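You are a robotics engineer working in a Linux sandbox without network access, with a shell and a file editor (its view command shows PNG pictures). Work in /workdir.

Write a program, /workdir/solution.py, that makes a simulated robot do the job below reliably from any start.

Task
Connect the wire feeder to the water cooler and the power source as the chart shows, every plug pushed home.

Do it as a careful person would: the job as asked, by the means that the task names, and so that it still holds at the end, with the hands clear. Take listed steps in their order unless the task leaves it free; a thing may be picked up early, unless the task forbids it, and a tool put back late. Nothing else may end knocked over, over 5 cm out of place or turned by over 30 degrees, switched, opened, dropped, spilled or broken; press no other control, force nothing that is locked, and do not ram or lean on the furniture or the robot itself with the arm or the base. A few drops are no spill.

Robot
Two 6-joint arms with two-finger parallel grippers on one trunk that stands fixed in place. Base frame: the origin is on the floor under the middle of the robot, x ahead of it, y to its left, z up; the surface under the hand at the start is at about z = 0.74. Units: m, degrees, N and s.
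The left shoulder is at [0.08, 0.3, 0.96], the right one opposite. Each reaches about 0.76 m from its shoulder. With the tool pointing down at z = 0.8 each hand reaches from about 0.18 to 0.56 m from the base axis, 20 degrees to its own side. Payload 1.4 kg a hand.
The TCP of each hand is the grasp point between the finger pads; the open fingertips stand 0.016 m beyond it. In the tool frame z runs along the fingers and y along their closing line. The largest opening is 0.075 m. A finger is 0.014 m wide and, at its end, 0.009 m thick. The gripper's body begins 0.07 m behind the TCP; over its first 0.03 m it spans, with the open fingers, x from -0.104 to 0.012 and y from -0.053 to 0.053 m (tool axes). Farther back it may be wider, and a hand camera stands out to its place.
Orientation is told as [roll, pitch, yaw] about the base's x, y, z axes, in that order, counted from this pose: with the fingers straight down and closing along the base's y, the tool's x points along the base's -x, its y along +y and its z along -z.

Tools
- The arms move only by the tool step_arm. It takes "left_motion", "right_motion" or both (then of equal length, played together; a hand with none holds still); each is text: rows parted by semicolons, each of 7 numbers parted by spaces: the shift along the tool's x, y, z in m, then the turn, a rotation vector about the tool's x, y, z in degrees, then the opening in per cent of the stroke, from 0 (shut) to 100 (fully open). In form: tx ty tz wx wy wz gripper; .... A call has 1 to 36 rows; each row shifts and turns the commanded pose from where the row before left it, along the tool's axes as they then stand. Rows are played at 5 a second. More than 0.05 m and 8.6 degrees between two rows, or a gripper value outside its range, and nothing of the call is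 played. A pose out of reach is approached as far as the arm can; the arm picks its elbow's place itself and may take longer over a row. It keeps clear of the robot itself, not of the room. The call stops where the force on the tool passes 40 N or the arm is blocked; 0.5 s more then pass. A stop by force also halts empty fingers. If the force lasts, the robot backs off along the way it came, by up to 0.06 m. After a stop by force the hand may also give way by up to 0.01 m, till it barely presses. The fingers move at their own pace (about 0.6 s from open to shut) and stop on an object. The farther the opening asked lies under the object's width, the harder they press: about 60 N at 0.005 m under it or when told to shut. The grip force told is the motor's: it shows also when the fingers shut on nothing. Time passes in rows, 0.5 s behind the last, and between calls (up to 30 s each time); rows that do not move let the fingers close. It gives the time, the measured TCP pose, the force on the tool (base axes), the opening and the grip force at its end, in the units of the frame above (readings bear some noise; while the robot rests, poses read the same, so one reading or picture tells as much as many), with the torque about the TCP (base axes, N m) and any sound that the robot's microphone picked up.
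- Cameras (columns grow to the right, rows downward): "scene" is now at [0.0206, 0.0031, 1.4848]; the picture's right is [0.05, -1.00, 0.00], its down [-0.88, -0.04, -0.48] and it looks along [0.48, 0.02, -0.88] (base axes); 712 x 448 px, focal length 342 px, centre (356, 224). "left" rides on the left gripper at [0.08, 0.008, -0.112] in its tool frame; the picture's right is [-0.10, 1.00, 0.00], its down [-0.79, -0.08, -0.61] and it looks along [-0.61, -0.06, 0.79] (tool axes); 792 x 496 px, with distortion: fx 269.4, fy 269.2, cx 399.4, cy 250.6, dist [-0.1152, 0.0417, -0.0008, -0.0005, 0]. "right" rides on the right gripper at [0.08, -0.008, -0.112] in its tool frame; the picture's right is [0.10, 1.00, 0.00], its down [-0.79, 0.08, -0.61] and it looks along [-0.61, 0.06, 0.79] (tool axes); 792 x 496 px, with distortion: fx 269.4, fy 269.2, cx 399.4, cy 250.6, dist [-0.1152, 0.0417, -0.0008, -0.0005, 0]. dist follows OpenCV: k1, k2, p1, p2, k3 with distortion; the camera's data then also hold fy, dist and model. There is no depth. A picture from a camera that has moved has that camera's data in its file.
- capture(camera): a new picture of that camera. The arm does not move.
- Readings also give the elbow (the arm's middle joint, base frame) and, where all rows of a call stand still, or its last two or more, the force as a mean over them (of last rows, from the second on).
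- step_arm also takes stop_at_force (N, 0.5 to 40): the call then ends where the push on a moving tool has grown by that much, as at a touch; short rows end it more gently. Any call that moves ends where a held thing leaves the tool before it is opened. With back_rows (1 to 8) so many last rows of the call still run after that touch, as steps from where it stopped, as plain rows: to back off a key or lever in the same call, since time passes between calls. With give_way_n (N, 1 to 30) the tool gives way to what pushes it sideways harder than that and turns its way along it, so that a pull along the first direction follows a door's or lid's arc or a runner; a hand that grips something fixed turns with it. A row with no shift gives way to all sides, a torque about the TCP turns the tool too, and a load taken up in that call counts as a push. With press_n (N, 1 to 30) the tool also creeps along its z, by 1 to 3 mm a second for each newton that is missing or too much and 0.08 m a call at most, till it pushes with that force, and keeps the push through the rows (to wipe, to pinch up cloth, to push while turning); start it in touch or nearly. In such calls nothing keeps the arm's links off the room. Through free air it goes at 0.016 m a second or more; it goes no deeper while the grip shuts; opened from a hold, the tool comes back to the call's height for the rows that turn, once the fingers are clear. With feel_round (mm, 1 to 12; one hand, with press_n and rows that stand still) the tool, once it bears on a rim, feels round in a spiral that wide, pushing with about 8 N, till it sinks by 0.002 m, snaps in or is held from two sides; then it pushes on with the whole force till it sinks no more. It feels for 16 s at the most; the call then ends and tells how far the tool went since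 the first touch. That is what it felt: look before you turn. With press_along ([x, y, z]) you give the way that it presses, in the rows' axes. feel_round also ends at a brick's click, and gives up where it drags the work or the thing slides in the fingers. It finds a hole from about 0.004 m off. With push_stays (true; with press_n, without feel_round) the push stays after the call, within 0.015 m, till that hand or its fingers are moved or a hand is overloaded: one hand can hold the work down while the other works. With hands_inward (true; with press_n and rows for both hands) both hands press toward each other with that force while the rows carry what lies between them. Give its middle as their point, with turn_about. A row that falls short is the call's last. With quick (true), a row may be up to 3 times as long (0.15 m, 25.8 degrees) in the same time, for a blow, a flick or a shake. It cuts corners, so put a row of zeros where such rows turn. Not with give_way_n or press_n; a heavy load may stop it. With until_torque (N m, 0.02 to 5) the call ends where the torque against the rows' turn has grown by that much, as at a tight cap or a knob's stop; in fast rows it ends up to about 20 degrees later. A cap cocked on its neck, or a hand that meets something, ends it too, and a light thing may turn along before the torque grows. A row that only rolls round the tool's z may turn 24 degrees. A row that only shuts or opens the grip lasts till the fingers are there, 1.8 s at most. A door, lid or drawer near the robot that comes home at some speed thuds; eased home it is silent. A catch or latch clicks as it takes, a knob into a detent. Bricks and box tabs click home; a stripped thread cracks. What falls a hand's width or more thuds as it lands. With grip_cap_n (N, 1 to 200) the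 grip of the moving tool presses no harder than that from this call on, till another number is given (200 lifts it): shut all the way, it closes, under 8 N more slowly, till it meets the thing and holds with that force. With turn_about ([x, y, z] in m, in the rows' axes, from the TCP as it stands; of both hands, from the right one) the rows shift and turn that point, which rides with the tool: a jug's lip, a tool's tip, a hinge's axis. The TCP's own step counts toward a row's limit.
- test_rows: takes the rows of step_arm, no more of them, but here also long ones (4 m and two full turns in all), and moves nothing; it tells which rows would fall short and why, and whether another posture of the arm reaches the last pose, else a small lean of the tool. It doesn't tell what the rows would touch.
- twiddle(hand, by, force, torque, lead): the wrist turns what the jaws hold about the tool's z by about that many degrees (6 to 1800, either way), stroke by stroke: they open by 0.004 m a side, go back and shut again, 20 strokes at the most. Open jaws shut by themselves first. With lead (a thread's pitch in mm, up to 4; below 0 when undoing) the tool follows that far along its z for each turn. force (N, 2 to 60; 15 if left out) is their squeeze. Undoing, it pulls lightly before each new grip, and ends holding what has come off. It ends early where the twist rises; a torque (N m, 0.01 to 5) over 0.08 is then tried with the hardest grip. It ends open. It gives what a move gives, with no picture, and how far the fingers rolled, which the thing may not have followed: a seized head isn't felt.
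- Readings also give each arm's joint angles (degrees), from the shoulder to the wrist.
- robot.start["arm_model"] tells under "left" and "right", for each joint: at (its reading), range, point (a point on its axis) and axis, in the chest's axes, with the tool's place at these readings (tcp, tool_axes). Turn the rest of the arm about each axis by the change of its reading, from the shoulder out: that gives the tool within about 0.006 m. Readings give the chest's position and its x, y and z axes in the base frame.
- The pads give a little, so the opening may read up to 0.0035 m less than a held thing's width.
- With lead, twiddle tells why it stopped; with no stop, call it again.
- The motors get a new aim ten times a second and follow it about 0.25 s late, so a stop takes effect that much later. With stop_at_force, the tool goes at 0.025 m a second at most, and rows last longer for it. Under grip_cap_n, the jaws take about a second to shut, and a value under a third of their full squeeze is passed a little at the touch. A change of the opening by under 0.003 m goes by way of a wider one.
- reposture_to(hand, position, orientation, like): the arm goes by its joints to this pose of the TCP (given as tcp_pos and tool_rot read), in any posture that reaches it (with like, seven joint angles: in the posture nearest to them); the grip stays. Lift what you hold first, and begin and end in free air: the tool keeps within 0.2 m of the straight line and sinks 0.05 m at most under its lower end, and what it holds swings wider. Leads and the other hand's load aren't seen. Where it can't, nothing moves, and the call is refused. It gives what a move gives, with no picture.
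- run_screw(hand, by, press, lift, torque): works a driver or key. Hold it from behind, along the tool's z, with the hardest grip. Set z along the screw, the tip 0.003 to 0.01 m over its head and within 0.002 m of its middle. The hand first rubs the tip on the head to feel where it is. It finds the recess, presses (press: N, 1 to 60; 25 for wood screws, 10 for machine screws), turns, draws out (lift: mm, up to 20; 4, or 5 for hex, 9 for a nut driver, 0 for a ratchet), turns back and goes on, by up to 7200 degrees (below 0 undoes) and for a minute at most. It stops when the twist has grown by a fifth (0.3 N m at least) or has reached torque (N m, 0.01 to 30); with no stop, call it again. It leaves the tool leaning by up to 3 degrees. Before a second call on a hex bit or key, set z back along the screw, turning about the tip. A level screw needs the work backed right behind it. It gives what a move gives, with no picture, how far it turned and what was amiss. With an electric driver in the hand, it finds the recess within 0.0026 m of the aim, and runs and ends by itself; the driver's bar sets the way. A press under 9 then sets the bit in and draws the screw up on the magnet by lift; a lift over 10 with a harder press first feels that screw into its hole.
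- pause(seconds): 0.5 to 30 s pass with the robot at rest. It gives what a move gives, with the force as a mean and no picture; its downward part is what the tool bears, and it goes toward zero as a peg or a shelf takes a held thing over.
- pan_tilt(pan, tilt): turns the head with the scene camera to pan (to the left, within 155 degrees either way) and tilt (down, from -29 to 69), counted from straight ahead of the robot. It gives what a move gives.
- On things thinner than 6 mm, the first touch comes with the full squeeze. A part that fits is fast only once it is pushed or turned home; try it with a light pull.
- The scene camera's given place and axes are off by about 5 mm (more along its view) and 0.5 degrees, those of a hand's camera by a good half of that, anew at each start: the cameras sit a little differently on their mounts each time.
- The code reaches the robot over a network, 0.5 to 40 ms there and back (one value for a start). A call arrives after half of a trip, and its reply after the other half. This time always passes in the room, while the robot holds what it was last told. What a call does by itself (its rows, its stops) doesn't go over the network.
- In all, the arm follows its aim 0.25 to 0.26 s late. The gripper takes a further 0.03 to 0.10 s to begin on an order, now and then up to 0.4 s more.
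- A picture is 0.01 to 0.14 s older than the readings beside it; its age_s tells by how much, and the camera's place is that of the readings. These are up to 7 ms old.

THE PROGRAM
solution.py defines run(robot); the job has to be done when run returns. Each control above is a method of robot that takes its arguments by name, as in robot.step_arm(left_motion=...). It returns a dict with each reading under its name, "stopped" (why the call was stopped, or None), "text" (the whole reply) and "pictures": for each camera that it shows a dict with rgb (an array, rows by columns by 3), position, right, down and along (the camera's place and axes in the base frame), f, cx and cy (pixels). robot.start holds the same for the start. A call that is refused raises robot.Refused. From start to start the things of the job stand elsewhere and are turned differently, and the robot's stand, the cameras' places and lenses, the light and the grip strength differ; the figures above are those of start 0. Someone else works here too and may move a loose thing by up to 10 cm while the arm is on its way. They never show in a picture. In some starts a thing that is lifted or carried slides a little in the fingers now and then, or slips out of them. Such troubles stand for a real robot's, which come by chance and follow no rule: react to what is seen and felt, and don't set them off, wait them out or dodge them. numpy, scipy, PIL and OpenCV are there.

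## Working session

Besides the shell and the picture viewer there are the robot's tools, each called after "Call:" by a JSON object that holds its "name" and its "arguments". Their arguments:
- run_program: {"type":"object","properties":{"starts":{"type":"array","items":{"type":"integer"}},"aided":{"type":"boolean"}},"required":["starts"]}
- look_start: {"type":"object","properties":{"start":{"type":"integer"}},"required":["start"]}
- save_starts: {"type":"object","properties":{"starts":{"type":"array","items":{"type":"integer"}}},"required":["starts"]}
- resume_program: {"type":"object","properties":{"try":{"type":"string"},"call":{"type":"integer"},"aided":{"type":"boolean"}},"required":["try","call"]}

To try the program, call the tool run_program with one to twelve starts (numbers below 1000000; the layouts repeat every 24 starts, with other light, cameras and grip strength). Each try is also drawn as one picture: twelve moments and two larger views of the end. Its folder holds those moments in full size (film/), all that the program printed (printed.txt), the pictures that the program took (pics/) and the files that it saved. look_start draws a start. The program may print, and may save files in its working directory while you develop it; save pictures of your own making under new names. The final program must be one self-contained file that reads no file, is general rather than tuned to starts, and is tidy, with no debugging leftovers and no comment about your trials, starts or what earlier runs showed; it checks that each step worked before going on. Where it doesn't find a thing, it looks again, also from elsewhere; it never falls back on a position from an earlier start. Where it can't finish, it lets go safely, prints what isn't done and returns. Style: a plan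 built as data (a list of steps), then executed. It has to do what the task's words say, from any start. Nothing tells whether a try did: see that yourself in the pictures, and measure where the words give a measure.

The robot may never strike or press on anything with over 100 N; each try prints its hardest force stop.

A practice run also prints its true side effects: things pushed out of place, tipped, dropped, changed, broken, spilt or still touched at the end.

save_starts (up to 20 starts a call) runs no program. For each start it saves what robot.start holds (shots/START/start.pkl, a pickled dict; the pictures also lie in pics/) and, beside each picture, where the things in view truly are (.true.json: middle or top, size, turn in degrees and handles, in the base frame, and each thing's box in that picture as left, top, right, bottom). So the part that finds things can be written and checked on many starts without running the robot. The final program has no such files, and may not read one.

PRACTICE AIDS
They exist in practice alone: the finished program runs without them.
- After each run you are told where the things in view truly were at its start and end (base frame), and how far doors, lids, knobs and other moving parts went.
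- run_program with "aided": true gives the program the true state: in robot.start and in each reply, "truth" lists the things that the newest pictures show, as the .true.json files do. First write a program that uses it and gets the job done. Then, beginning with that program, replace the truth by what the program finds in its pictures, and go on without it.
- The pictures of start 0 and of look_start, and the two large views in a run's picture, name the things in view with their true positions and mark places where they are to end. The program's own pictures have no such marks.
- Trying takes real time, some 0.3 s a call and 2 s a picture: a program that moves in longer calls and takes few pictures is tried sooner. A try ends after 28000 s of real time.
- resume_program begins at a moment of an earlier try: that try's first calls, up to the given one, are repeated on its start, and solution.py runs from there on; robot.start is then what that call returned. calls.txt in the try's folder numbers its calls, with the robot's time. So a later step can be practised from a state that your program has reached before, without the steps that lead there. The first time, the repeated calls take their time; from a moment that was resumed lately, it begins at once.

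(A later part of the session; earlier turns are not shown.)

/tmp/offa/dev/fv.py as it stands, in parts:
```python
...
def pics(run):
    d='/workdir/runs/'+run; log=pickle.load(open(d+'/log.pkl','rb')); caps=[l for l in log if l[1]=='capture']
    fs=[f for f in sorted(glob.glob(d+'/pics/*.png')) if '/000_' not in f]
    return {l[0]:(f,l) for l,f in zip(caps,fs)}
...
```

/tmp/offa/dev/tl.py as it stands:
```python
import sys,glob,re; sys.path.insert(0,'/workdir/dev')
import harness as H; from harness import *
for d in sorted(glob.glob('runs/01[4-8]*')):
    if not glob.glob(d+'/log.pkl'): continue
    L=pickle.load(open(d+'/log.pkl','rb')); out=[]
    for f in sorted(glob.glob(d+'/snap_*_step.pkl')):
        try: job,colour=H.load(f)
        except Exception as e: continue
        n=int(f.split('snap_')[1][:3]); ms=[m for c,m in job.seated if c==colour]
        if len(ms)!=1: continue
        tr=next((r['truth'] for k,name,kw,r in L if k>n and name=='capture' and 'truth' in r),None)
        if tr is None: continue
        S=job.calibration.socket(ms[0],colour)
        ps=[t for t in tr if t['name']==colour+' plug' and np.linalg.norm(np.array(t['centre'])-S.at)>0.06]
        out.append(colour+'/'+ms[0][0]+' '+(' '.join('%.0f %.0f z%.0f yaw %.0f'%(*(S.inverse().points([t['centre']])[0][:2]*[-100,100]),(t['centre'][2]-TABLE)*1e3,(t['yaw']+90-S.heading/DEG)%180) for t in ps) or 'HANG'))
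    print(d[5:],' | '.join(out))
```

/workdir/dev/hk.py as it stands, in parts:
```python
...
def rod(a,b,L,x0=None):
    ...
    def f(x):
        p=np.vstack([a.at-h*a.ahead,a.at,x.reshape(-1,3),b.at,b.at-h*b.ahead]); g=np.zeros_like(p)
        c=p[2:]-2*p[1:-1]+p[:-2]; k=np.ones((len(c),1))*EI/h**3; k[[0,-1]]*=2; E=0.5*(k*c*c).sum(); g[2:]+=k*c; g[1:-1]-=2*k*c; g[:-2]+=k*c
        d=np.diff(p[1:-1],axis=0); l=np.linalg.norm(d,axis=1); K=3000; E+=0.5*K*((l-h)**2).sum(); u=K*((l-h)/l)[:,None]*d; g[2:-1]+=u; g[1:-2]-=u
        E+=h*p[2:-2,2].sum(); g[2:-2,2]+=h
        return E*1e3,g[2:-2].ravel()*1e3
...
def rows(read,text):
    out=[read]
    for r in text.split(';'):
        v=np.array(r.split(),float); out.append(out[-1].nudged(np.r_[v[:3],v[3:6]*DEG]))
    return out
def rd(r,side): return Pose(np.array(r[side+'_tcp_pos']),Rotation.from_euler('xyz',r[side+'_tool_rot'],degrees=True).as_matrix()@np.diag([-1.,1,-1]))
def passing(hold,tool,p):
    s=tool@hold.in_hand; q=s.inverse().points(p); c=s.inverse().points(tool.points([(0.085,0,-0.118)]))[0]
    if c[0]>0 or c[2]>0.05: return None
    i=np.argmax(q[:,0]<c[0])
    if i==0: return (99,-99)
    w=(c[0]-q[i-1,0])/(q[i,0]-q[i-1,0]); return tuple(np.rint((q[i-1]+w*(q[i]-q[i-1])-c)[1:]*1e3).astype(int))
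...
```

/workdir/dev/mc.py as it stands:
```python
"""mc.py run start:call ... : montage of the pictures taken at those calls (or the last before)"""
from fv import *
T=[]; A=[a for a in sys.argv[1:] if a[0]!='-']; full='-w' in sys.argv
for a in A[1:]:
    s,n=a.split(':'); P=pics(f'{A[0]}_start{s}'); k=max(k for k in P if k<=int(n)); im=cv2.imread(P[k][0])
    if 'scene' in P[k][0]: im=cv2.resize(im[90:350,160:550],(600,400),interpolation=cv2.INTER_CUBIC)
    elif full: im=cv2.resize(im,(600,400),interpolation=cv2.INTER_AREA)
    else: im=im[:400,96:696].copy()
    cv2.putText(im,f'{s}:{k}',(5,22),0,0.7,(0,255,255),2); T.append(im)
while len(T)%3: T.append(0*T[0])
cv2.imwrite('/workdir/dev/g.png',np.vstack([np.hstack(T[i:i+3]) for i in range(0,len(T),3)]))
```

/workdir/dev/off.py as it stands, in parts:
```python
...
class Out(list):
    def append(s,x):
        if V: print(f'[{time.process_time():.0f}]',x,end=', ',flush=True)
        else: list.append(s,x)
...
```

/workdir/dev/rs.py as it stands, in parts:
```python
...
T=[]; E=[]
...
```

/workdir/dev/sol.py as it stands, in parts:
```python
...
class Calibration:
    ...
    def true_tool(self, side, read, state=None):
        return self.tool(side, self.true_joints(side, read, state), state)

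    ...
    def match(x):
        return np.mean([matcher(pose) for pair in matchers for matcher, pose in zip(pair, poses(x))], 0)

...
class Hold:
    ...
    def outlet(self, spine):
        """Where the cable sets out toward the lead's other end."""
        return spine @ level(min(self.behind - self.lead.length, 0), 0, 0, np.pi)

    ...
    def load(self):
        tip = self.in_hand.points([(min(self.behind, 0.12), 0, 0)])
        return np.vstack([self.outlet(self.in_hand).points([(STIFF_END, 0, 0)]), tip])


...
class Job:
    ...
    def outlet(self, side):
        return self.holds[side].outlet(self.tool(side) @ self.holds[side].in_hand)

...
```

View /workdir/dev/g.png

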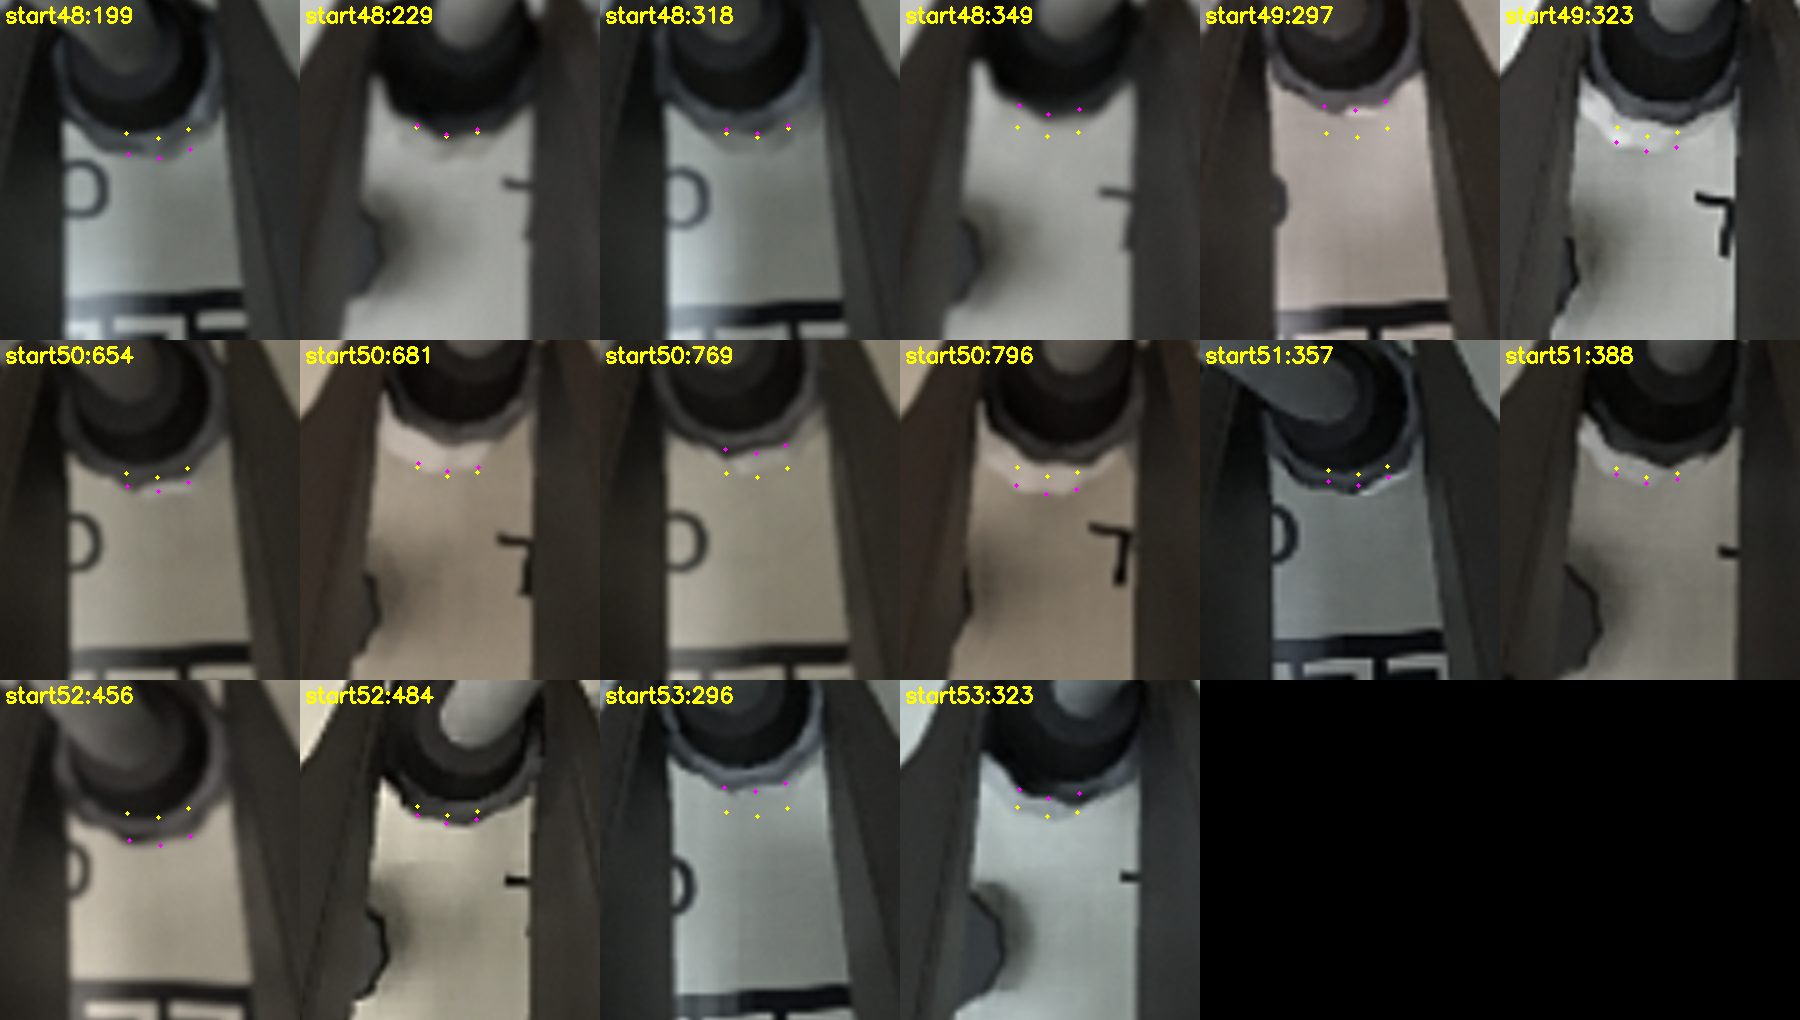

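```bash
cd /workdir/dev; cat > en2.py <<'E'
import re,glob,sys
for d in sorted(glob.glob('/workdir/runs/03[013]_*')):
    col=None; snap=False
    for l in open(d+'/log.txt'):
        m=re.match(r'\[(\d+) (\d+)s\] (.*)',l)
        if not m: continue
        s=m[3].strip()
        if s.startswith('=='): col=s.split()[1]
        if s.startswith('push'): P=s; snap=False; n=m[1]
        if 'heard: snap' in s: snap=True
        if s.startswith('tips') and 'rim' in s:
            st=re.findall(r'\[(\S+) (\S+) (\S+):((?:\([^)]*\))*)',s)
            w=P.split(); t=P[P.find('T('):]
            if len(st)>1 or not snap:
                first=re.findall(r'\((\S+) (\S+) (\S+) ',st[-1][3])
                print(d[-11:],n,col,w[1],'r'+w[3],t,'x%d'%len(st),'OK' if snap else 'FAIL',st[-1][1:3] if snap else '',first[min(1,len(first)-1)][1:] if snap else '')
E
python3 en2.py; python3 rs.py -p '033*' black >/dev/null
```

```text
030_start10 59 black Lf r-15 T(-2 -0.4 3.8) tilt 93 x4 OK ('0.3', '-2.8') ('1.6', '-3.8')
030_start10 97 black Rp r35 T(2 -1.2 -4.1) tilt 89 x8 OK ('-2.9', '5.1') ('-5.9', '6.3')
030_start10 198 green Lf r0 T(0 -0.1 4.7) tilt 91 x3 OK ('-0.0', '-0.8') ('0.3', '-3.9')
030_start10 230 green Rp r0 T(0 -1.1 0.5) tilt 90 x2 OK ('-0.6', '0.3') ('-1.2', '0.4')
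030_start10 700 blue Rf r0 T(-2 -0.4 3.7) tilt 90 x2 OK ('-0.8', '-0.9') ('-2.4', '-1.3')
/030_start2 212 green Rp r0 T(3 -0.9 0.2) tilt 96 x2 OK ('1.2', '-0.6') ('0.6', '1.2')
/030_start2 708 blue Lc r0 T(-0 -0.9 3.0) tilt 89 x2 OK ('0.4', '-0.7') ('2.3', '-0.2')
030_start20 123 black Rp r35 T(-2 1.3 3.2) tilt 90 x2 OK ('0.6', '-1.0') ('0.0', '-1.7')
030_start20 208 green Lf r0 T(0 0.7 3.3) tilt 90 x5 OK ('3.5', '-2.8') ('4.0', '-1.8')
030_start22 171 green Lf r0 T(2 0.4 2.9) tilt 89 x3 OK ('0.9', '-1.2') ('2.4', '-0.2')
030_start22 584 blue Rf r10 T(-1 1.0 -0.1) tilt 93 x2 OK ('-1.8', '-0.2') ('-3.2', '-0.3')
030_start22 615 blue Lc r0 T(-3 0.2 3.6) tilt 90 x2 OK ('0.8', '0.4') ('-0.0', '-0.0')
030_start22 693 red Rf r0 T(-4 1.0 1.6) tilt 90 x5 OK ('-1.0', '-1.6') ('-4.4', '-1.0')
030_start22 730 red Lc r0 T(0 -0.3 3.9) tilt 97 x10 FAIL  
/030_start4 88 black Rp r40 T(-0 -0.8 -2.5) tilt 80 x10 FAIL  
/030_start4 292 green Lf r0 T(-0 0.8 3.9) tilt 89 x2 OK ('2.3', '-1.1') ('2.6', '-1.8')
/030_start4 319 green Rp r0 T(2 -1.6 -0.4) tilt 92 x2 OK ('-0.9', '-0.4') ('-2.8', '1.0')
/030_start4 668 blue Rf r0 T(-4 -0.4 1.0) tilt 92 x4 OK ('-1.0', '-1.2') ('-5.1', '-1.1')
/030_start4 701 blue Lc r0 T(-6 -1.0 4.3) tilt 92 x10 FAIL  
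/030_start4 757 blue Lc r0 T(-3 -0.6 1.5) tilt 93 x3 OK ('-1.6', '0.0') ('0.1', '1.0')
/030_start5 60 black Lf r-5 T(0 -0.2 4.3) tilt 91 x8 OK ('5.2', '-2.6') ('4.2', '-3.6')
/030_start5 110 black Rp r45 T(0 -0.2 7.0) tilt 93 x10 FAIL  
/030_start5 247 green Lf r0 T(-1 0.7 4.0) tilt 91 x9 OK ('2.0', '-4.5') ('3.7', '-3.3')
/030_start5 297 green Rp r5 T(-1 0.4 1.9) tilt 99 x9 FAIL  
/030_start5 365 green Rp r5 T(-2 1.2 9.2) tilt 114 x10 FAIL  
/030_start5 433 green Rp r5 T(1 -0.4 5.0) tilt 101 x10 FAIL  
/030_start5 490 green Rp r10 T(0 -0.6 4.3) tilt 99 x10 FAIL  
/030_start5 773 blue Lc r0 T(-3 -0.3 5.0) tilt 92 x9 OK ('-1.0', '-2.4') ('0.2', '-3.0')
/030_start5 880 red Rf r0 T(0 1.2 0.1) tilt 88 x2 OK ('-1.0', '2.7') ('-2.4', '2.2')
031_start10 252 grey Lf r0 T(-1 -0.2 3.3) tilt 94 x8 OK ('1.6', '-4.2') ('1.9', '-4.3')
/031_start2 198 grey Rp r-5 T(0 -1.5 -0.0) tilt 92 x11 FAIL  
/031_start3 244 grey Lf r0 T(-1 0.1 0.2) tilt 92 x2 OK ('1.5', '-1.0') ('2.8', '-0.6')
/031_start7 135 green Lf r0 T(1 -0.7 -0.1) tilt 93 x2 OK ('0.7', '-1.0') ('2.3', '-0.3')
033_start48 98 green Lf r0 T(5 1.0 -0.5) tilt 95 x2 OK ('1.8', '-1.8') ('3.4', '-1.4')
033_start48 231 grey Rp r-5 T(2 0.8 3.5) tilt 96 x9 FAIL  
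033_start48 320 grey Lf r0 T(-0 1.3 1.2) tilt 96 x2 OK ('0.7', '-2.2') ('3.1', '-2.5')
033_start48 351 grey Rp r-5 T(4 0.6 3.5) tilt 93 x9 FAIL  
033_start49 208 green Rp r0 T(4 0.6 -0.2) tilt 91 x6 OK ('-1.4', '5.3') ('-1.7', '5.8')
033_start50 89 black Rp r35 T(3 -1.2 2.7) tilt 91 x9 FAIL  
033_start50 198 black Rp r45 T(-3 -1.5 -0.5) tilt 96 x3 FAIL  
033_start50 307 black Rp r45 T(1 -1.0 -0.6) tilt 96 x9 FAIL  
033_start50 428 black Rp r45 T(0 -1.6 1.4) tilt 91 x9 FAIL  
033_start50 683 grey Rp r-5 T(3 -2.1 -2.1) tilt 95 x7 FAIL  
033_start51 134 black Lf r0 T(2 -0.8 -1.4) tilt 86 x2 OK ('1.6', '3.0') ('5.2', '3.6')
033_start51 273 green Rp r20 T(7 0.1 0.5) tilt 88 x4 OK ('-3.3', '0.9') ('-3.4', '1.3')
033_start51 359 grey Lf r0 T(1 -0.0 1.8) tilt 88 x2 OK ('1.8', '-1.3') ('2.1', '-0.2')
033_start51 491 blue Rf r0 T(3 -0.9 0.1) tilt 92 x2 OK ('-0.2', '0.8') ('-2.8', '0.1')
033_start51 600 red Rf r0 T(3 -0.7 -0.5) tilt 89 x2 OK ('-1.4', '-0.7') ('-2.7', '1.2')
033_start53 217 green Rp r5 T(2 -0.9 -1.1) tilt 96 x2 OK ('-0.9', '-1.4') ('-1.6', '-0.5')
033_start53 325 grey Rp r-5 T(-2 -0.7 2.2) tilt 96 x3 OK ('-0.4', '-3.0') ('-0.8', '-3.2')
033_start53 563 red Rf r0 T(1 1.0 -0.1) tilt 91 x2 OK ('-1.3', '-1.2') ('-1.9', '0.7')
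```

View /workdir/dev/g.png

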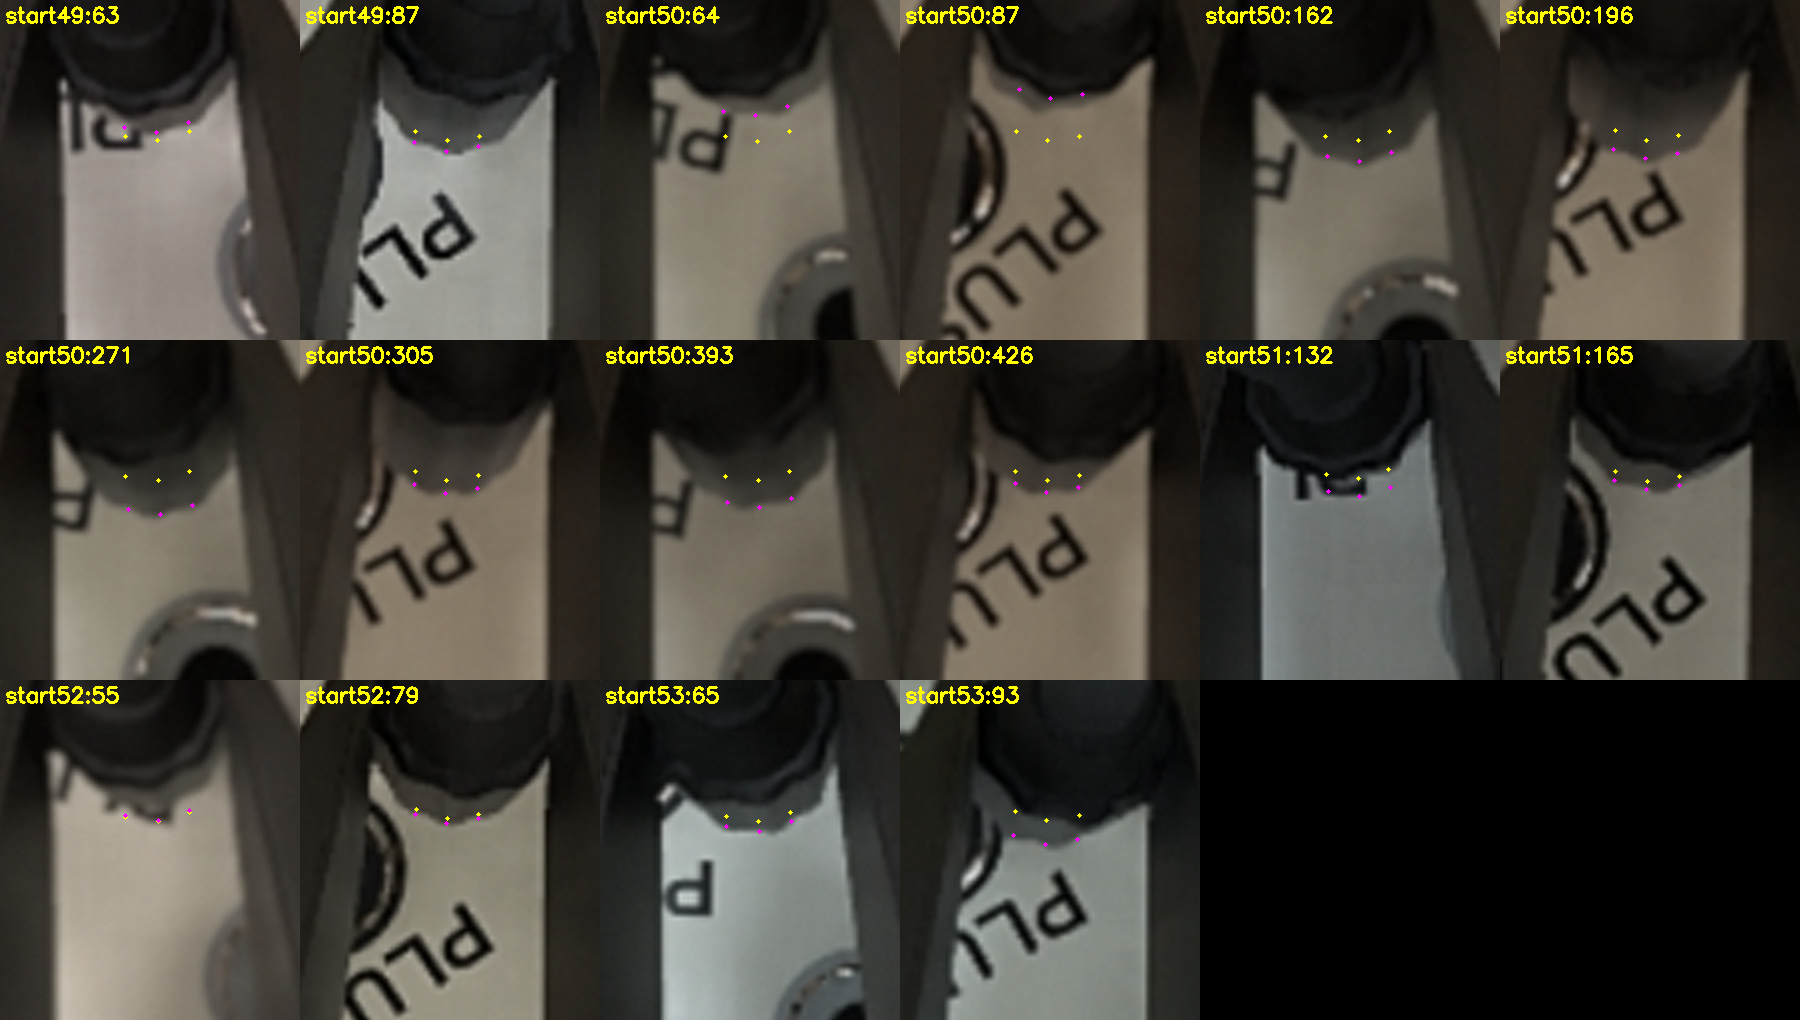

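```bash
cd /workdir/dev; python3 mc.py -w 033 51:47 51:51 51:55 51:83 52:254 52:262 53:45 53:497 53:505 50:249 50:488 48:65
```

```text
(no output)
```

View /workdir/dev/g.png

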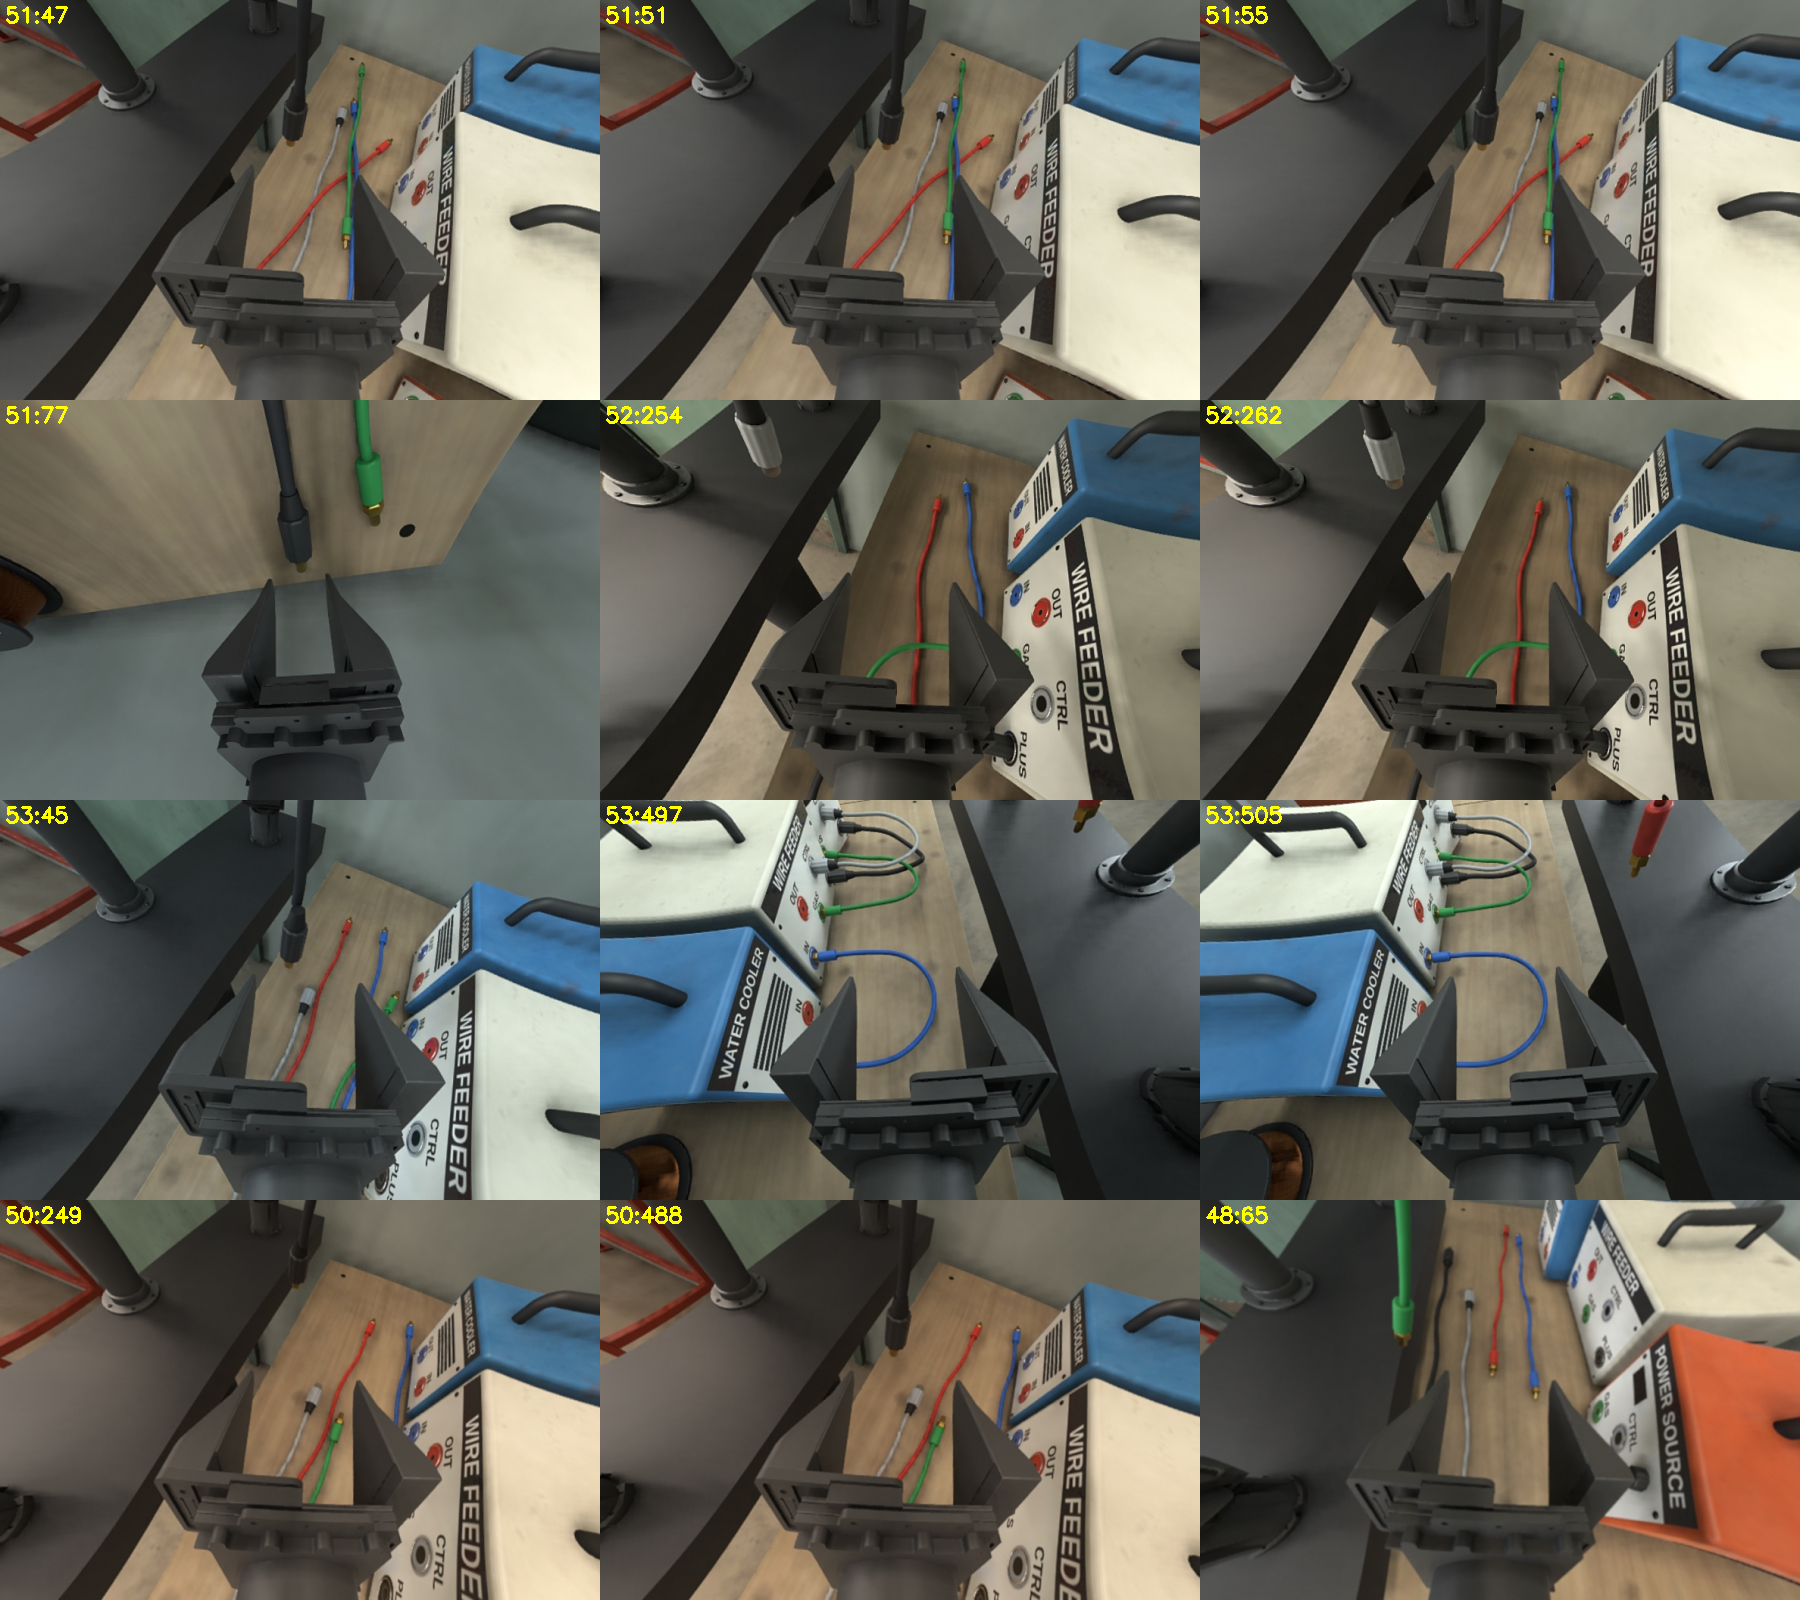

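```bash
cd /workdir/dev; ls ../runs/033_start52/film ../runs/033_start53/film | head -40; python3 sm.py '033_start52' 244 262 -c; python3 sm.py '033_start53' 488 530 -c;  python3 sm.py '033_start48' 384 402 -c; python3 sm.py '033_start48' 440 466 -c; cat hk.py | head -60
```

```text
../runs/033_start52/film:
00_0s.png
01_50s.png
02_107s.png
03_172s.png
04_266s.png
05_405s.png
06_561s.png
07_716s.png
08_886s.png
09_980s.png
10_1150s.png
11_1323s.png

../runs/033_start53/film:
00_0s.png
01_49s.png
02_90s.png
03_156s.png
04_236s.png
05_315s.png
06_471s.png
07_615s.png
08_696s.png
09_826s.png
10_966s.png
11_1093s.png
##### 033_start52 letgo >R 24/-12@-61 h43 dip-20 r45 L 24/+25@44 h42 r-45 >L 11/+10@14 h63 dip-40 r-30 R 21/+1@-91 h21 dip45 r-15 takeR252.. !!254 the plug does not hang where it should; hoist >L 11/+10@14 h63 dip-40 r-30 takeR256.... >L 22/+12@5 h56 dip-40 r-31
##### 033_start53 letgo >L 19/+26@60 h42 dip-20 r-45 R 20/-11@-45 h42 r45 >R 10/+17@0 h63 dip-50 r30 L 20/+22@120 h21 dip45 r30 takeL495.. !!497 the plug does not hang where it should; hoist >R 8/+17@0 h63 dip-50 r30 takeL499......... >R 5/+19@-0 h60 dip-50 r31..... !!525 the hanging plug is out of reach; hoist >R 10/+17@0 h63 dip-50 r30 takeL527..
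##### 033_start48 !!389 the plug did not find the socket; x9 unplug >R 25/+26@89 h7 POP x0 letgo >R 21/-22@-46 h42 r45 L 20/+13@44 h42 r-45 !!401 there is no clear way; letgo >R 21/-22@-46 h42 r45 L 20/+13@44 h42 r-45 !!" letgo >R 21/-22@-46 h42 r45 L 20/+13@44 h42 r-45 !!" letgo >R 21/-22@-46 h42 r45 L 20/+13@44 h42 r-45 !!" letgo >R 21/-22@-46 h42 r45 L 20/+13@44 h42 r-45 !!" letgo >R 21/-22@-46 h42 r45 L 20/+13@44 h42 r-45 !!" letgo >R 21/-22@-46 h42 r45 L 20/+13@44 h42 r-45 !!" letgo >R 21/-22@-46 h42 r45 L 20/+13@44 h42 r-45 !!" letgo >R 21/-22@-46 h42 r45 L 20/+13@44 h42 r-45 !!" letgo >R 21/-22@-46 h42 r45 L 20/+13@44 h42 r-45 !!" letgo >R 21/-22@-46 h42 r45 L 20/+13@44 h42 r-45 !!" letgo >R 21/-22@-46 h42 r45 L 20/+13@44 h42 r-45 !!" letgo >R 21/-22@-46 h42 r45 L 20/+13@44 h42 r-45 !!" letgo >R 21/-22@-46 h42 r45 L 20/+13@44 h42 r-45 !!"
##### 033_start48 letgo >L 19/+15@59 h42 dip-20 r-60 R 21/-21@-46 h42 r45 >R 17/-16@-31 h60 dip-20 r45 L 23/-3@59 h23 dip30 takeL447..... >R 17/-19@-32 h56 dip-20 r45... !!463 the hanging plug is out of reach; hoist >R 18/+7@14 h63 dip-50 r15 takeL465
"""hk.py run start:call...: where a quasi-static cable passes each hand's camera along a logged two-hand move"""
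from fv import *
import harness as H
from scipy.optimize import minimize
N=22
def rod(a,b,L,x0=None):
    h=L/N; EI=0.105**3*0.8
    if x0 is None:
        t=np.linspace(0,1,N+1)[:,None]; arm=0.75*(L-0.7*np.linalg.norm(a.at-b.at))
        x0=(a.at+t*t*(3-2*t)*(b.at-a.at)+3*t*(1-t)*arm*((1-t)*a.ahead+t*b.ahead))[1:-1]
    def f(x):
        p=np.vstack([a.at-h*a.ahead,a.at,x.reshape(-1,3),b.at,b.at-h*b.ahead]); g=np.zeros_like(p)
        c=p[2:]-2*p[1:-1]+p[:-2]; k=np.ones((len(c),1))*EI/h**3; k[[0,-1]]*=2; E=0.5*(k*c*c).sum(); g[2:]+=k*c; g[1:-1]-=2*k*c; g[:-2]+=k*c
        d=np.diff(p[1:-1],axis=0); l=np.linalg.norm(d,axis=1); K=3000; E+=0.5*K*((l-h)**2).sum(); u=K*((l-h)/l)[:,None]*d; g[2:-1]+=u; g[1:-2]-=u
        E+=h*p[2:-2,2].sum(); g[2:-2,2]+=h
        return E*1e3,g[2:-2].ravel()*1e3
    r=minimize(f,x0.ravel(),jac=True,method='L-BFGS-B',options=dict(maxiter=1500,ftol=1e-13)); x=r.x.reshape(-1,3)
    return np.vstack([a.at,x,b.at]),x
def rows(read,text):
    out=[read]
    for r in text.split(';'):
        v=np.array(r.split(),float); out.append(out[-1].nudged(np.r_[v[:3],v[3:6]*DEG]))
    return out
def rd(r,side): return Pose(np.array(r[side+'_tcp_pos']),Rotation.from_euler('xyz',r[side+'_tool_rot'],degrees=True).as_matrix()@np.diag([-1.,1,-1]))
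def passing(hold,tool,p):
    s=tool@hold.in_hand; q=s.inverse().points(p); c=s.inverse().points(tool.points([(0.085,0,-0.118)]))[0]
    if c[0]>0 or c[2]>0.05: return None
    i=np.argmax(q[:,0]<c[0])
    if i==0: return (99,-99)
    w=(c[0]-q[i-1,0])/(q[i,0]-q[i-1,0]); return tuple(np.rint((q[i-1]+w*(q[i]-q[i-1])-c)[1:]*1e3).astype(int))
if __name__=='__main__':
  for a in sys.argv[2:]:
    s,n=a.split(':'); n=int(n); d=f'/workdir/runs/{sys.argv[1]}_start{s}'; log=pickle.load(open(d+'/log.pkl','rb'))
    job,_=H.load([f for f in sorted(glob.glob(d+'/snap_*step.pkl')) if int(f.split('snap_')[1][:3])<n][-1]); x=None; out={s:[] for s in SIDES}
    for k in (n,n+1):
        prev=[l for l in log if l[0]<k and 'left_tcp_pos' in l[3]][-1][3]; kw=[l for l in log if l[0]==k][0][2]
        if 'left_motion' not in kw or 'right_motion' not in kw: continue
        R={s:[job.calibration.true_tool(s,t) for t in rows(rd(prev,s),kw[s+'_motion'])] for s in SIDES}
        for i in range(len(R['left'])):
            o=[job.holds[s].outlet(R[s][i]@job.holds[s].in_hand) for s in SIDES]; p,x=rod(*o,job.cable,x)
            if i%2==0:
                for s,pp in zip(SIDES,(p,p[::-1])):
                    r=passing(job.holds[s],R[s][i],pp)
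                    if r: out[s].append('%d,%d'%r)
        for s in SIDES: out[s].append('|')
    print(a,job.holds['left'].colour)
    for s in SIDES:
        if len(out[s])>2: print('   ',s[0],' '.join(out[s]))
```

```bash
cd /workdir/dev; python3 - <<'E'
import cv2,numpy as np
a=[cv2.imread('../runs/033_start52/film/06_561s.png'),cv2.imread('../runs/033_start48/film/'+sorted(__import__('os').listdir('../runs/033_start48/film'))[-1])]
print([x.shape for x in a])
cv2.imwrite('g.png',np.hstack(a))
E
python3 tl.py ../runs/033_start52 244 256 grey | cut -c1-200 | tail -20; cat tl.py | head -30
```

```text
[(400, 640, 3), (400, 640, 3)]
[247 438s] shut 0.0221
[247 438s] taken 0.0221 [0.7 0. 0.7]
[248 440s] letgo R
[248 440s] carry R 24/-12@-61 h43 dip-20 r45 L 24/+25@44 h42 r-45
[249 444s] carry L 11/+10@14 h63 dip-40 r-30 R 21/+1@-91 h21 dip45 r-15
[252 453s] take R
    254 lead [0.272, -0.001, 1.213] [[0.202, -0.01, 1.012], [0.415, 0.024, 1.362], [0.415, 0.024, 1.362], [0.202, -0.01, 1.012]] 
    254 plug [0.436, 0.03, 1.381]  131
    254 plug [0.197, -0.011, 0.983]  10
[254 455s] fit 1 m0.76 moved [-21.5 -57.9 25.1] [ -1.1 -13.1] tilt 13.6 b1.2 T(-36 -89.3 -44.1) tilt 10
[254 455s] fit 1 m0.52 moved [-67. 105.9 17.3] [2.2 4.3] tilt 4.4 b-0.5 T(-26 -241.3 -37.9) tilt 10
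[254 455s] !! Setback: the plug does not hang where it should
[255 462s] hoist L
[255 462s] carry L 11/+10@14 h63 dip-40 r-30
[256 466s] take R
"""tl.py run from to [colour]: log lines plus true places of a lead at each capture"""
import sys,pickle,re,numpy as np
run,a,b=sys.argv[1],int(sys.argv[2]),int(sys.argv[3]); col=sys.argv[4] if len(sys.argv)>4 else None; J='-j' in sys.argv
L={}
for l in open(f'/workdir/runs/{run}/log.txt'):
    m=re.match(r'\[(\d+) ',l)
    if m: L.setdefault(int(m[1]),[]).append(re.sub(' +',' ',l.rstrip())[:170])
for n,name,kw,r in pickle.load(open(f'/workdir/runs/{run}/log.pkl','rb')):
    if not a<=n<=b: continue
    if name=='capture' and col:
        for t in r.get('truth',[]):
            if t['name'].startswith(col) and not J: print('   ',n,t['name'][len(col)+1:],t['centre'],t.get('corners',''),t.get('tilt',''))
    if name=='step_arm' and J:
        for s in('left','right'):
            if s+'_motion' in kw: print('   ',n,s[0],kw[s+'_motion'].count(';')+1,np.round(r[s+'_tcp_pos'],3),np.round(r[s+'_joint angles']).astype(int),np.round(r[s+'_contact_force']),r[s+'_opening'])
    for l in L.get(n,[]): print(l)
```

View /workdir/dev/g.png

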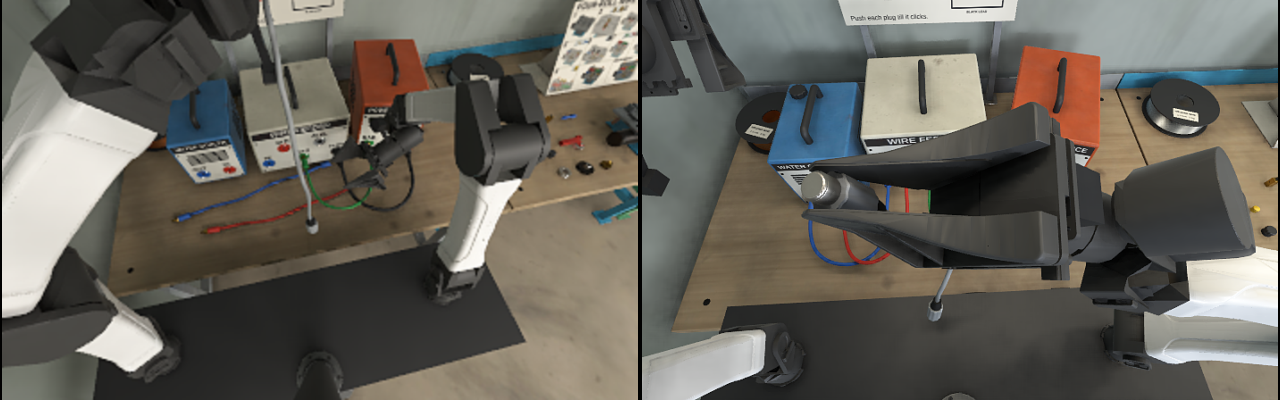

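```bash
cd /workdir/dev; cat > hk2.py <<'E'
"""hk2.py run starts: rod model on all let_go moves, using the snapshot of the last look"""
from hk import *
import re
for s in sys.argv[2:]:
    d=f'/workdir/runs/{sys.argv[1]}_start{s}'; log=pickle.load(open(d+'/log.pkl','rb')); txt=open(d+'/log.txt').read()
    for m in re.finditer(r'\[(\d+) \d+s\] letgo (\w)',txt):
        n=int(m[1])+1
        job,_=H.load([f for f in sorted(glob.glob(d+'/snap_*step.pkl')) if int(f.split('snap_')[1][:3])<n][-1]); x=None; keep='left' if m[2]=='R' else 'right'; out=[]
        if len(job.holds)<2: continue
        for k in (n,n+1):
            prev=[l for l in log if l[0]<k and 'left_tcp_pos' in l[3]][-1][3]; kw=[l for l in log if l[0]==k][0][2]
            if 'left_motion' not in kw or 'right_motion' not in kw: continue
            R={s:[job.calibration.true_tool(s,t) for t in rows(rd(prev,s),kw[s+'_motion'])] for s in SIDES}
            for i in range(len(R['left'])):
                o=[job.holds[s].outlet(R[s][i]@job.holds[s].in_hand) for s in SIDES]; p,x=rod(*o,job.cable,x)
                if i%2==0:
                    r=passing(job.holds[keep],R[keep][i],p if keep=='left' else p[::-1])
                    if r: out.append('%d,%d'%r)
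            out.append('|')
        hang=re.search(r'hangs (\[.*\])|does not hang',txt[m.end():]); 
        print(s,n,job.holds['left'].colour,keep[0],' '.join(out),hang and hang[0],flush=True)
E
(python3 hk2.py 033 52 49 > a.txt &  python3 hk2.py 033 53 51 > b.txt; wait; cat a.txt b.txt)
```

```text
52 33 black r 17,-81 -31,-79 -41,-117 -33,-145 -13,-165 8,-176 -5,-180 -36,-157 -38,-137 | -20,-134 -69,-144 -115,-124 -135,-85 -117,-70 -50,-75 | hangs [-1.  1.  2.]
52 142 green r 99,-99 -7,-206 12,-172 55,-180 97,-183 99,-99 99,-99 99,-99 | 99,-99 99,-99 99,-99 104,-147 127,-120 150,-96 99,-99 99,-99 99,-99 99,-99 -4,-97 -38,-86 | hangs [-1.  0.  1.]
52 249 grey l -33,-91 35,-179 22,-189 12,-190 13,-190 28,-187 45,-168 46,-137 39,-122 | 42,-124 78,-119 108,-104 123,-82 119,-62 98,-56 65,-69 | does not hang
52 429 grey l 21,-82 56,-107 58,-134 47,-150 29,-162 9,-171 10,-175 30,-160 33,-144 | 27,-146 73,-161 123,-143 149,-96 114,-78 72,-81 | hangs [1. 1. 0.]
52 551 blue r 34,-124 -29,-195 4,-203 37,-202 65,-201 79,-206 51,-213 9,-183 | 9,-180 -50,-149 -85,-111 -98,-78 -94,-58 -76,-55 -37,-64 | hangs [-0.  1.  1.]
52 654 red r 30,-112 -24,-195 11,-204 45,-202 74,-200 91,-204 59,-214 9,-183 | 13,-183 -51,-150 -86,-107 -94,-71 -81,-52 -56,-51 -35,-57 | hangs [-1.  0.  1.]
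49 36 black r -7,-127 -44,-180 -34,-199 -24,-204 -22,-203 -32,-197 -47,-176 -44,-142 -35,-125 | -23,-124 -60,-115 -85,-94 -95,-69 -89,-47 -71,-35 -49,-36 -35,-41 | hangs [0. 3. 2.]
49 160 green r 15,-154 -22,-129 -18,-165 16,-183 49,-184 55,-183 21,-182 -18,-156 | -8,-156 60,-183 98,-193 96,-186 91,-179 86,-172 85,-166 91,-164 -17,-183 -104,-56 -74,-79 -21,-100 | hangs [-0. -0. -0.]
49 270 grey r 19,-80 -45,-164 -36,-179 -28,-184 -26,-185 -34,-183 -47,-172 -51,-149 -39,-122 | -38,-124 -74,-114 -97,-90 -99,-62 -79,-44 -51,-46 -34,-54 | hangs [2. 0. 0.]
49 383 blue r 22,-113 -37,-189 -21,-197 -10,-197 -11,-197 -26,-192 -42,-170 -36,-139 | -32,-139 -73,-133 -106,-110 -121,-78 -114,-54 -94,-50 -58,-66 | hangs [-1.  1.  0.]
49 487 red r 0,-110 -31,-177 -10,-194 10,-197 20,-199 13,-203 -13,-196 -31,-167 -31,-148 | -26,-149 -67,-145 -100,-122 -117,-89 -112,-60 -93,-46 -69,-50 -53,-59 | hangs [-0.  1.  0.]
53 40 black l -1,-108 43,-177 32,-196 23,-199 25,-197 39,-189 53,-165 49,-133 40,-118 | 25,-117 63,-111 87,-89 90,-63 72,-47 46,-48 31,-56 | does not hang
53 165 green l 15,-111 31,-130 17,-151 -23,-168 -125,-167 99,-99 99,-99 -155,-202 | -142,-204 99,-99 99,-99 99,-99 99,-99 113,-111 105,-100 83,-101 47,-101 | hangs [-0. -1.  3.]
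53 273 grey r -1,-120 -38,-123 -44,-140 -38,-153 -24,-163 -7,-171 -8,-175 -30,-161 -33,-144 | -31,-148 -59,-169 -105,-148 -130,-93 -105,-73 -77,-74 -31,-71 | hangs [1. 0. 0.]
53 397 blue r 1,-128 -33,-146 -31,-164 -16,-173 6,-178 27,-180 21,-186 -16,-178 -24,-162 | -20,-166 -3,-196 48,-196 16,-207 -33,-214 -158,-137 -141,-96 -59,-101 | hangs [-1.  0.  1.]
53 492 red r 10,-97 -37,-182 -16,-193 0,-194 4,-195 -13,-194 -37,-174 -36,-139 | -38,-137 -74,-132 -104,-115 -124,-90 -130,-66 -122,-53 -103,-59 -62,-75 | does not hang
51 38 black l 4,-134 37,-175 33,-187 30,-190 37,-187 51,-174 55,-147 40,-118 | 26,-119 67,-111 91,-85 92,-55 73,-37 51,-38 39,-47 | does not hang
51 107 black r -1,-97 -46,-168 -38,-186 -28,-191 -26,-192 -38,-187 -51,-165 -49,-133 -40,-118 | -30,-118 -66,-108 -92,-87 -104,-60 -101,-35 -87,-24 -70,-29 -39,-49 | hangs [-1.  1.  2.]
51 222 green r 7,-123 -10,-153 19,-180 67,-181 129,-161 191,-150 216,-157 204,-162 175,-172 | 173,-171 99,-99 99,-99 99,-99 -57,-161 -92,-94 -104,-79 -87,-86 -34,-84 | hangs [-1. -0.  1.]
51 331 grey r 3,-91 -39,-172 -9,-189 20,-190 45,-188 61,-187 57,-188 36,-173 32,-157 | 38,-159 -35,-150 -80,-102 -84,-59 -67,-38 -43,-44 | hangs [ 1. -1. -1.]
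51 463 blue r 25,-155 -9,-219 17,-216 41,-209 62,-201 78,-197 82,-198 66,-196 50,-175 | 52,-178 -12,-174 -69,-132 -87,-87 -82,-58 -67,-49 -35,-57 | hangs [-1.  0.  0.]
51 571 red r -8,-121 -17,-186 17,-196 52,-191 84,-182 110,-178 112,-186 67,-190 50,-175 | 58,-178 -12,-169 -62,-119 -70,-73 -55,-43 -34,-32 -10,-44 | hangs [-1. -0.  1.]
```

```bash
cd /workdir/dev; python3 - <<'E'
import cv2,numpy as np,glob
from fv import pics
a=cv2.imread('../runs/033_start52/film/06_561s.png')[:260,100:420]; a=cv2.resize(a,(600,488),interpolation=cv2.INTER_CUBIC)[:400]
a=(255*(a/255.)**0.6).astype(np.uint8)
T=[a]
for s,n in (('52',241),('52',243),('53',483),('53',486),('52',424)):
    P=pics('033_start'+s); k=max(k for k in P if k<=n); im=cv2.imread(P[k][0])[:400,96:696].copy(); cv2.putText(im,f'{s}:{k}',(5,22),0,0.7,(0,255,255),2); T.append(im)
cv2.imwrite('g.png',np.vstack([np.hstack(T[:3]),np.hstack(T[3:])]))
E
python3 sm.py '033_start52' 222 250 -c -f; python3 sm.py '033_start53' 468 495 -c -f; python3 tl.py 033_start52 243 252 -j | cut -c1-180
```

```text
##### 033_start52
grey 382s: [223] R 16/-41@-87 s28 m13 0.65 hoist >R 23/-53@-121 h57 dip-20 r75 >R 18/+15@-151 h68 dip-75 r-150 takeL231...[-1,0,1] (m0.84 1.2 b1.0 TTT T(-3 1.1 1.7) tilt 2) letgo >R 24/-12@-61 h43 dip-20 r45 L 24/+25@44 h42 r-45 >L 11/+10@14 h63 dip-40 r-30 R 21/+1@-91 h21 dip45 r-15
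##### 033_start53
red 826s: [469] L 19/+44@91 s28 m13 0.69 hoist >L 22/+47@105 h59 dip-40 r-75 >L 22/+1@135 h67 dip-75 takeR477..[0,0,1] (m0.88 1.3 b-1.6 TTT T(1 -0.6 -0.1) tilt 2) letgo >L 19/+26@60 h42 dip-20 r-45 R 20/-11@-45 h42 r45 >R 10/+17@0 h63 dip-50 r30 L 20/+22@120 h21 dip45 r30 takeL495
[243 431s] fit 3 m0.84 moved [ 8.9 -0.8 -6.6] [-1.2 0.5] tilt 1.2 b1.0 TTT T(-3 1.1 1.7) tilt 2
    244 l 4 [0.38  0.087 0.931] [ 12  16   0 115  38  48 102] [-0.  0.  1.] 0.0746
    245 l 2 [0.381 0.089 0.93 ] [ 12  16   0 115  39  48 102] [-2.  0. -1.] 0.0746
    246 l 2 [0.381 0.089 0.931] [ 12  16   0 115  39  48 102] [-1.  0. -0.] 0.0746
    247 l 2 [0.381 0.088 0.931] [ 12  16   0 115  39  48 102] [0. 0. 0.] 0.0221
[247 438s] shut 0.0221
[247 438s] taken 0.0221 [0.7 0. 0.7]
    248 l 5 [0.379 0.2   0.974] [-12  26   0 105  71  31  62] [-2. -2.  0.] 0.0221
[248 440s] letgo R
[248 440s] carry R 24/-12@-61 h43 dip-20 r45 L 24/+25@44 h42 r-45
    249 l 16 [0.298 0.182 1.154] [ 48 -31   0 104  65 140  94] [ 0.  1. -2.] 0.0221
    249 r 16 [ 0.293 -0.19   1.18 ] [ 20 -32   0  96  64  96  65] [1. 1. 3.] 0.0224
[249 444s] carry L 11/+10@14 h63 dip-40 r-30 R 21/+1@-91 h21 dip45 r-15
    250 l 13 [0.427 0.029 1.362] [ 51  12   0  45  33 137  18] [ -2.   2. -14.] 0.0221
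    250 r 13 [ 0.322 -0.066  0.978] [ 15  15   0 112  56  37  90] [-0. -1.  7.] 0.0224
    251 r 2 [ 0.324 -0.072  0.962] [ 15  15   0 112  56  42  91] [ 2.  1. -0.] 0.0748
    252 r 3 [ 0.344 -0.12   1.006] [ 6 17  0 99 76 44 79] [-2.  1. -0.] 0.0748
[252 453s] take R
```

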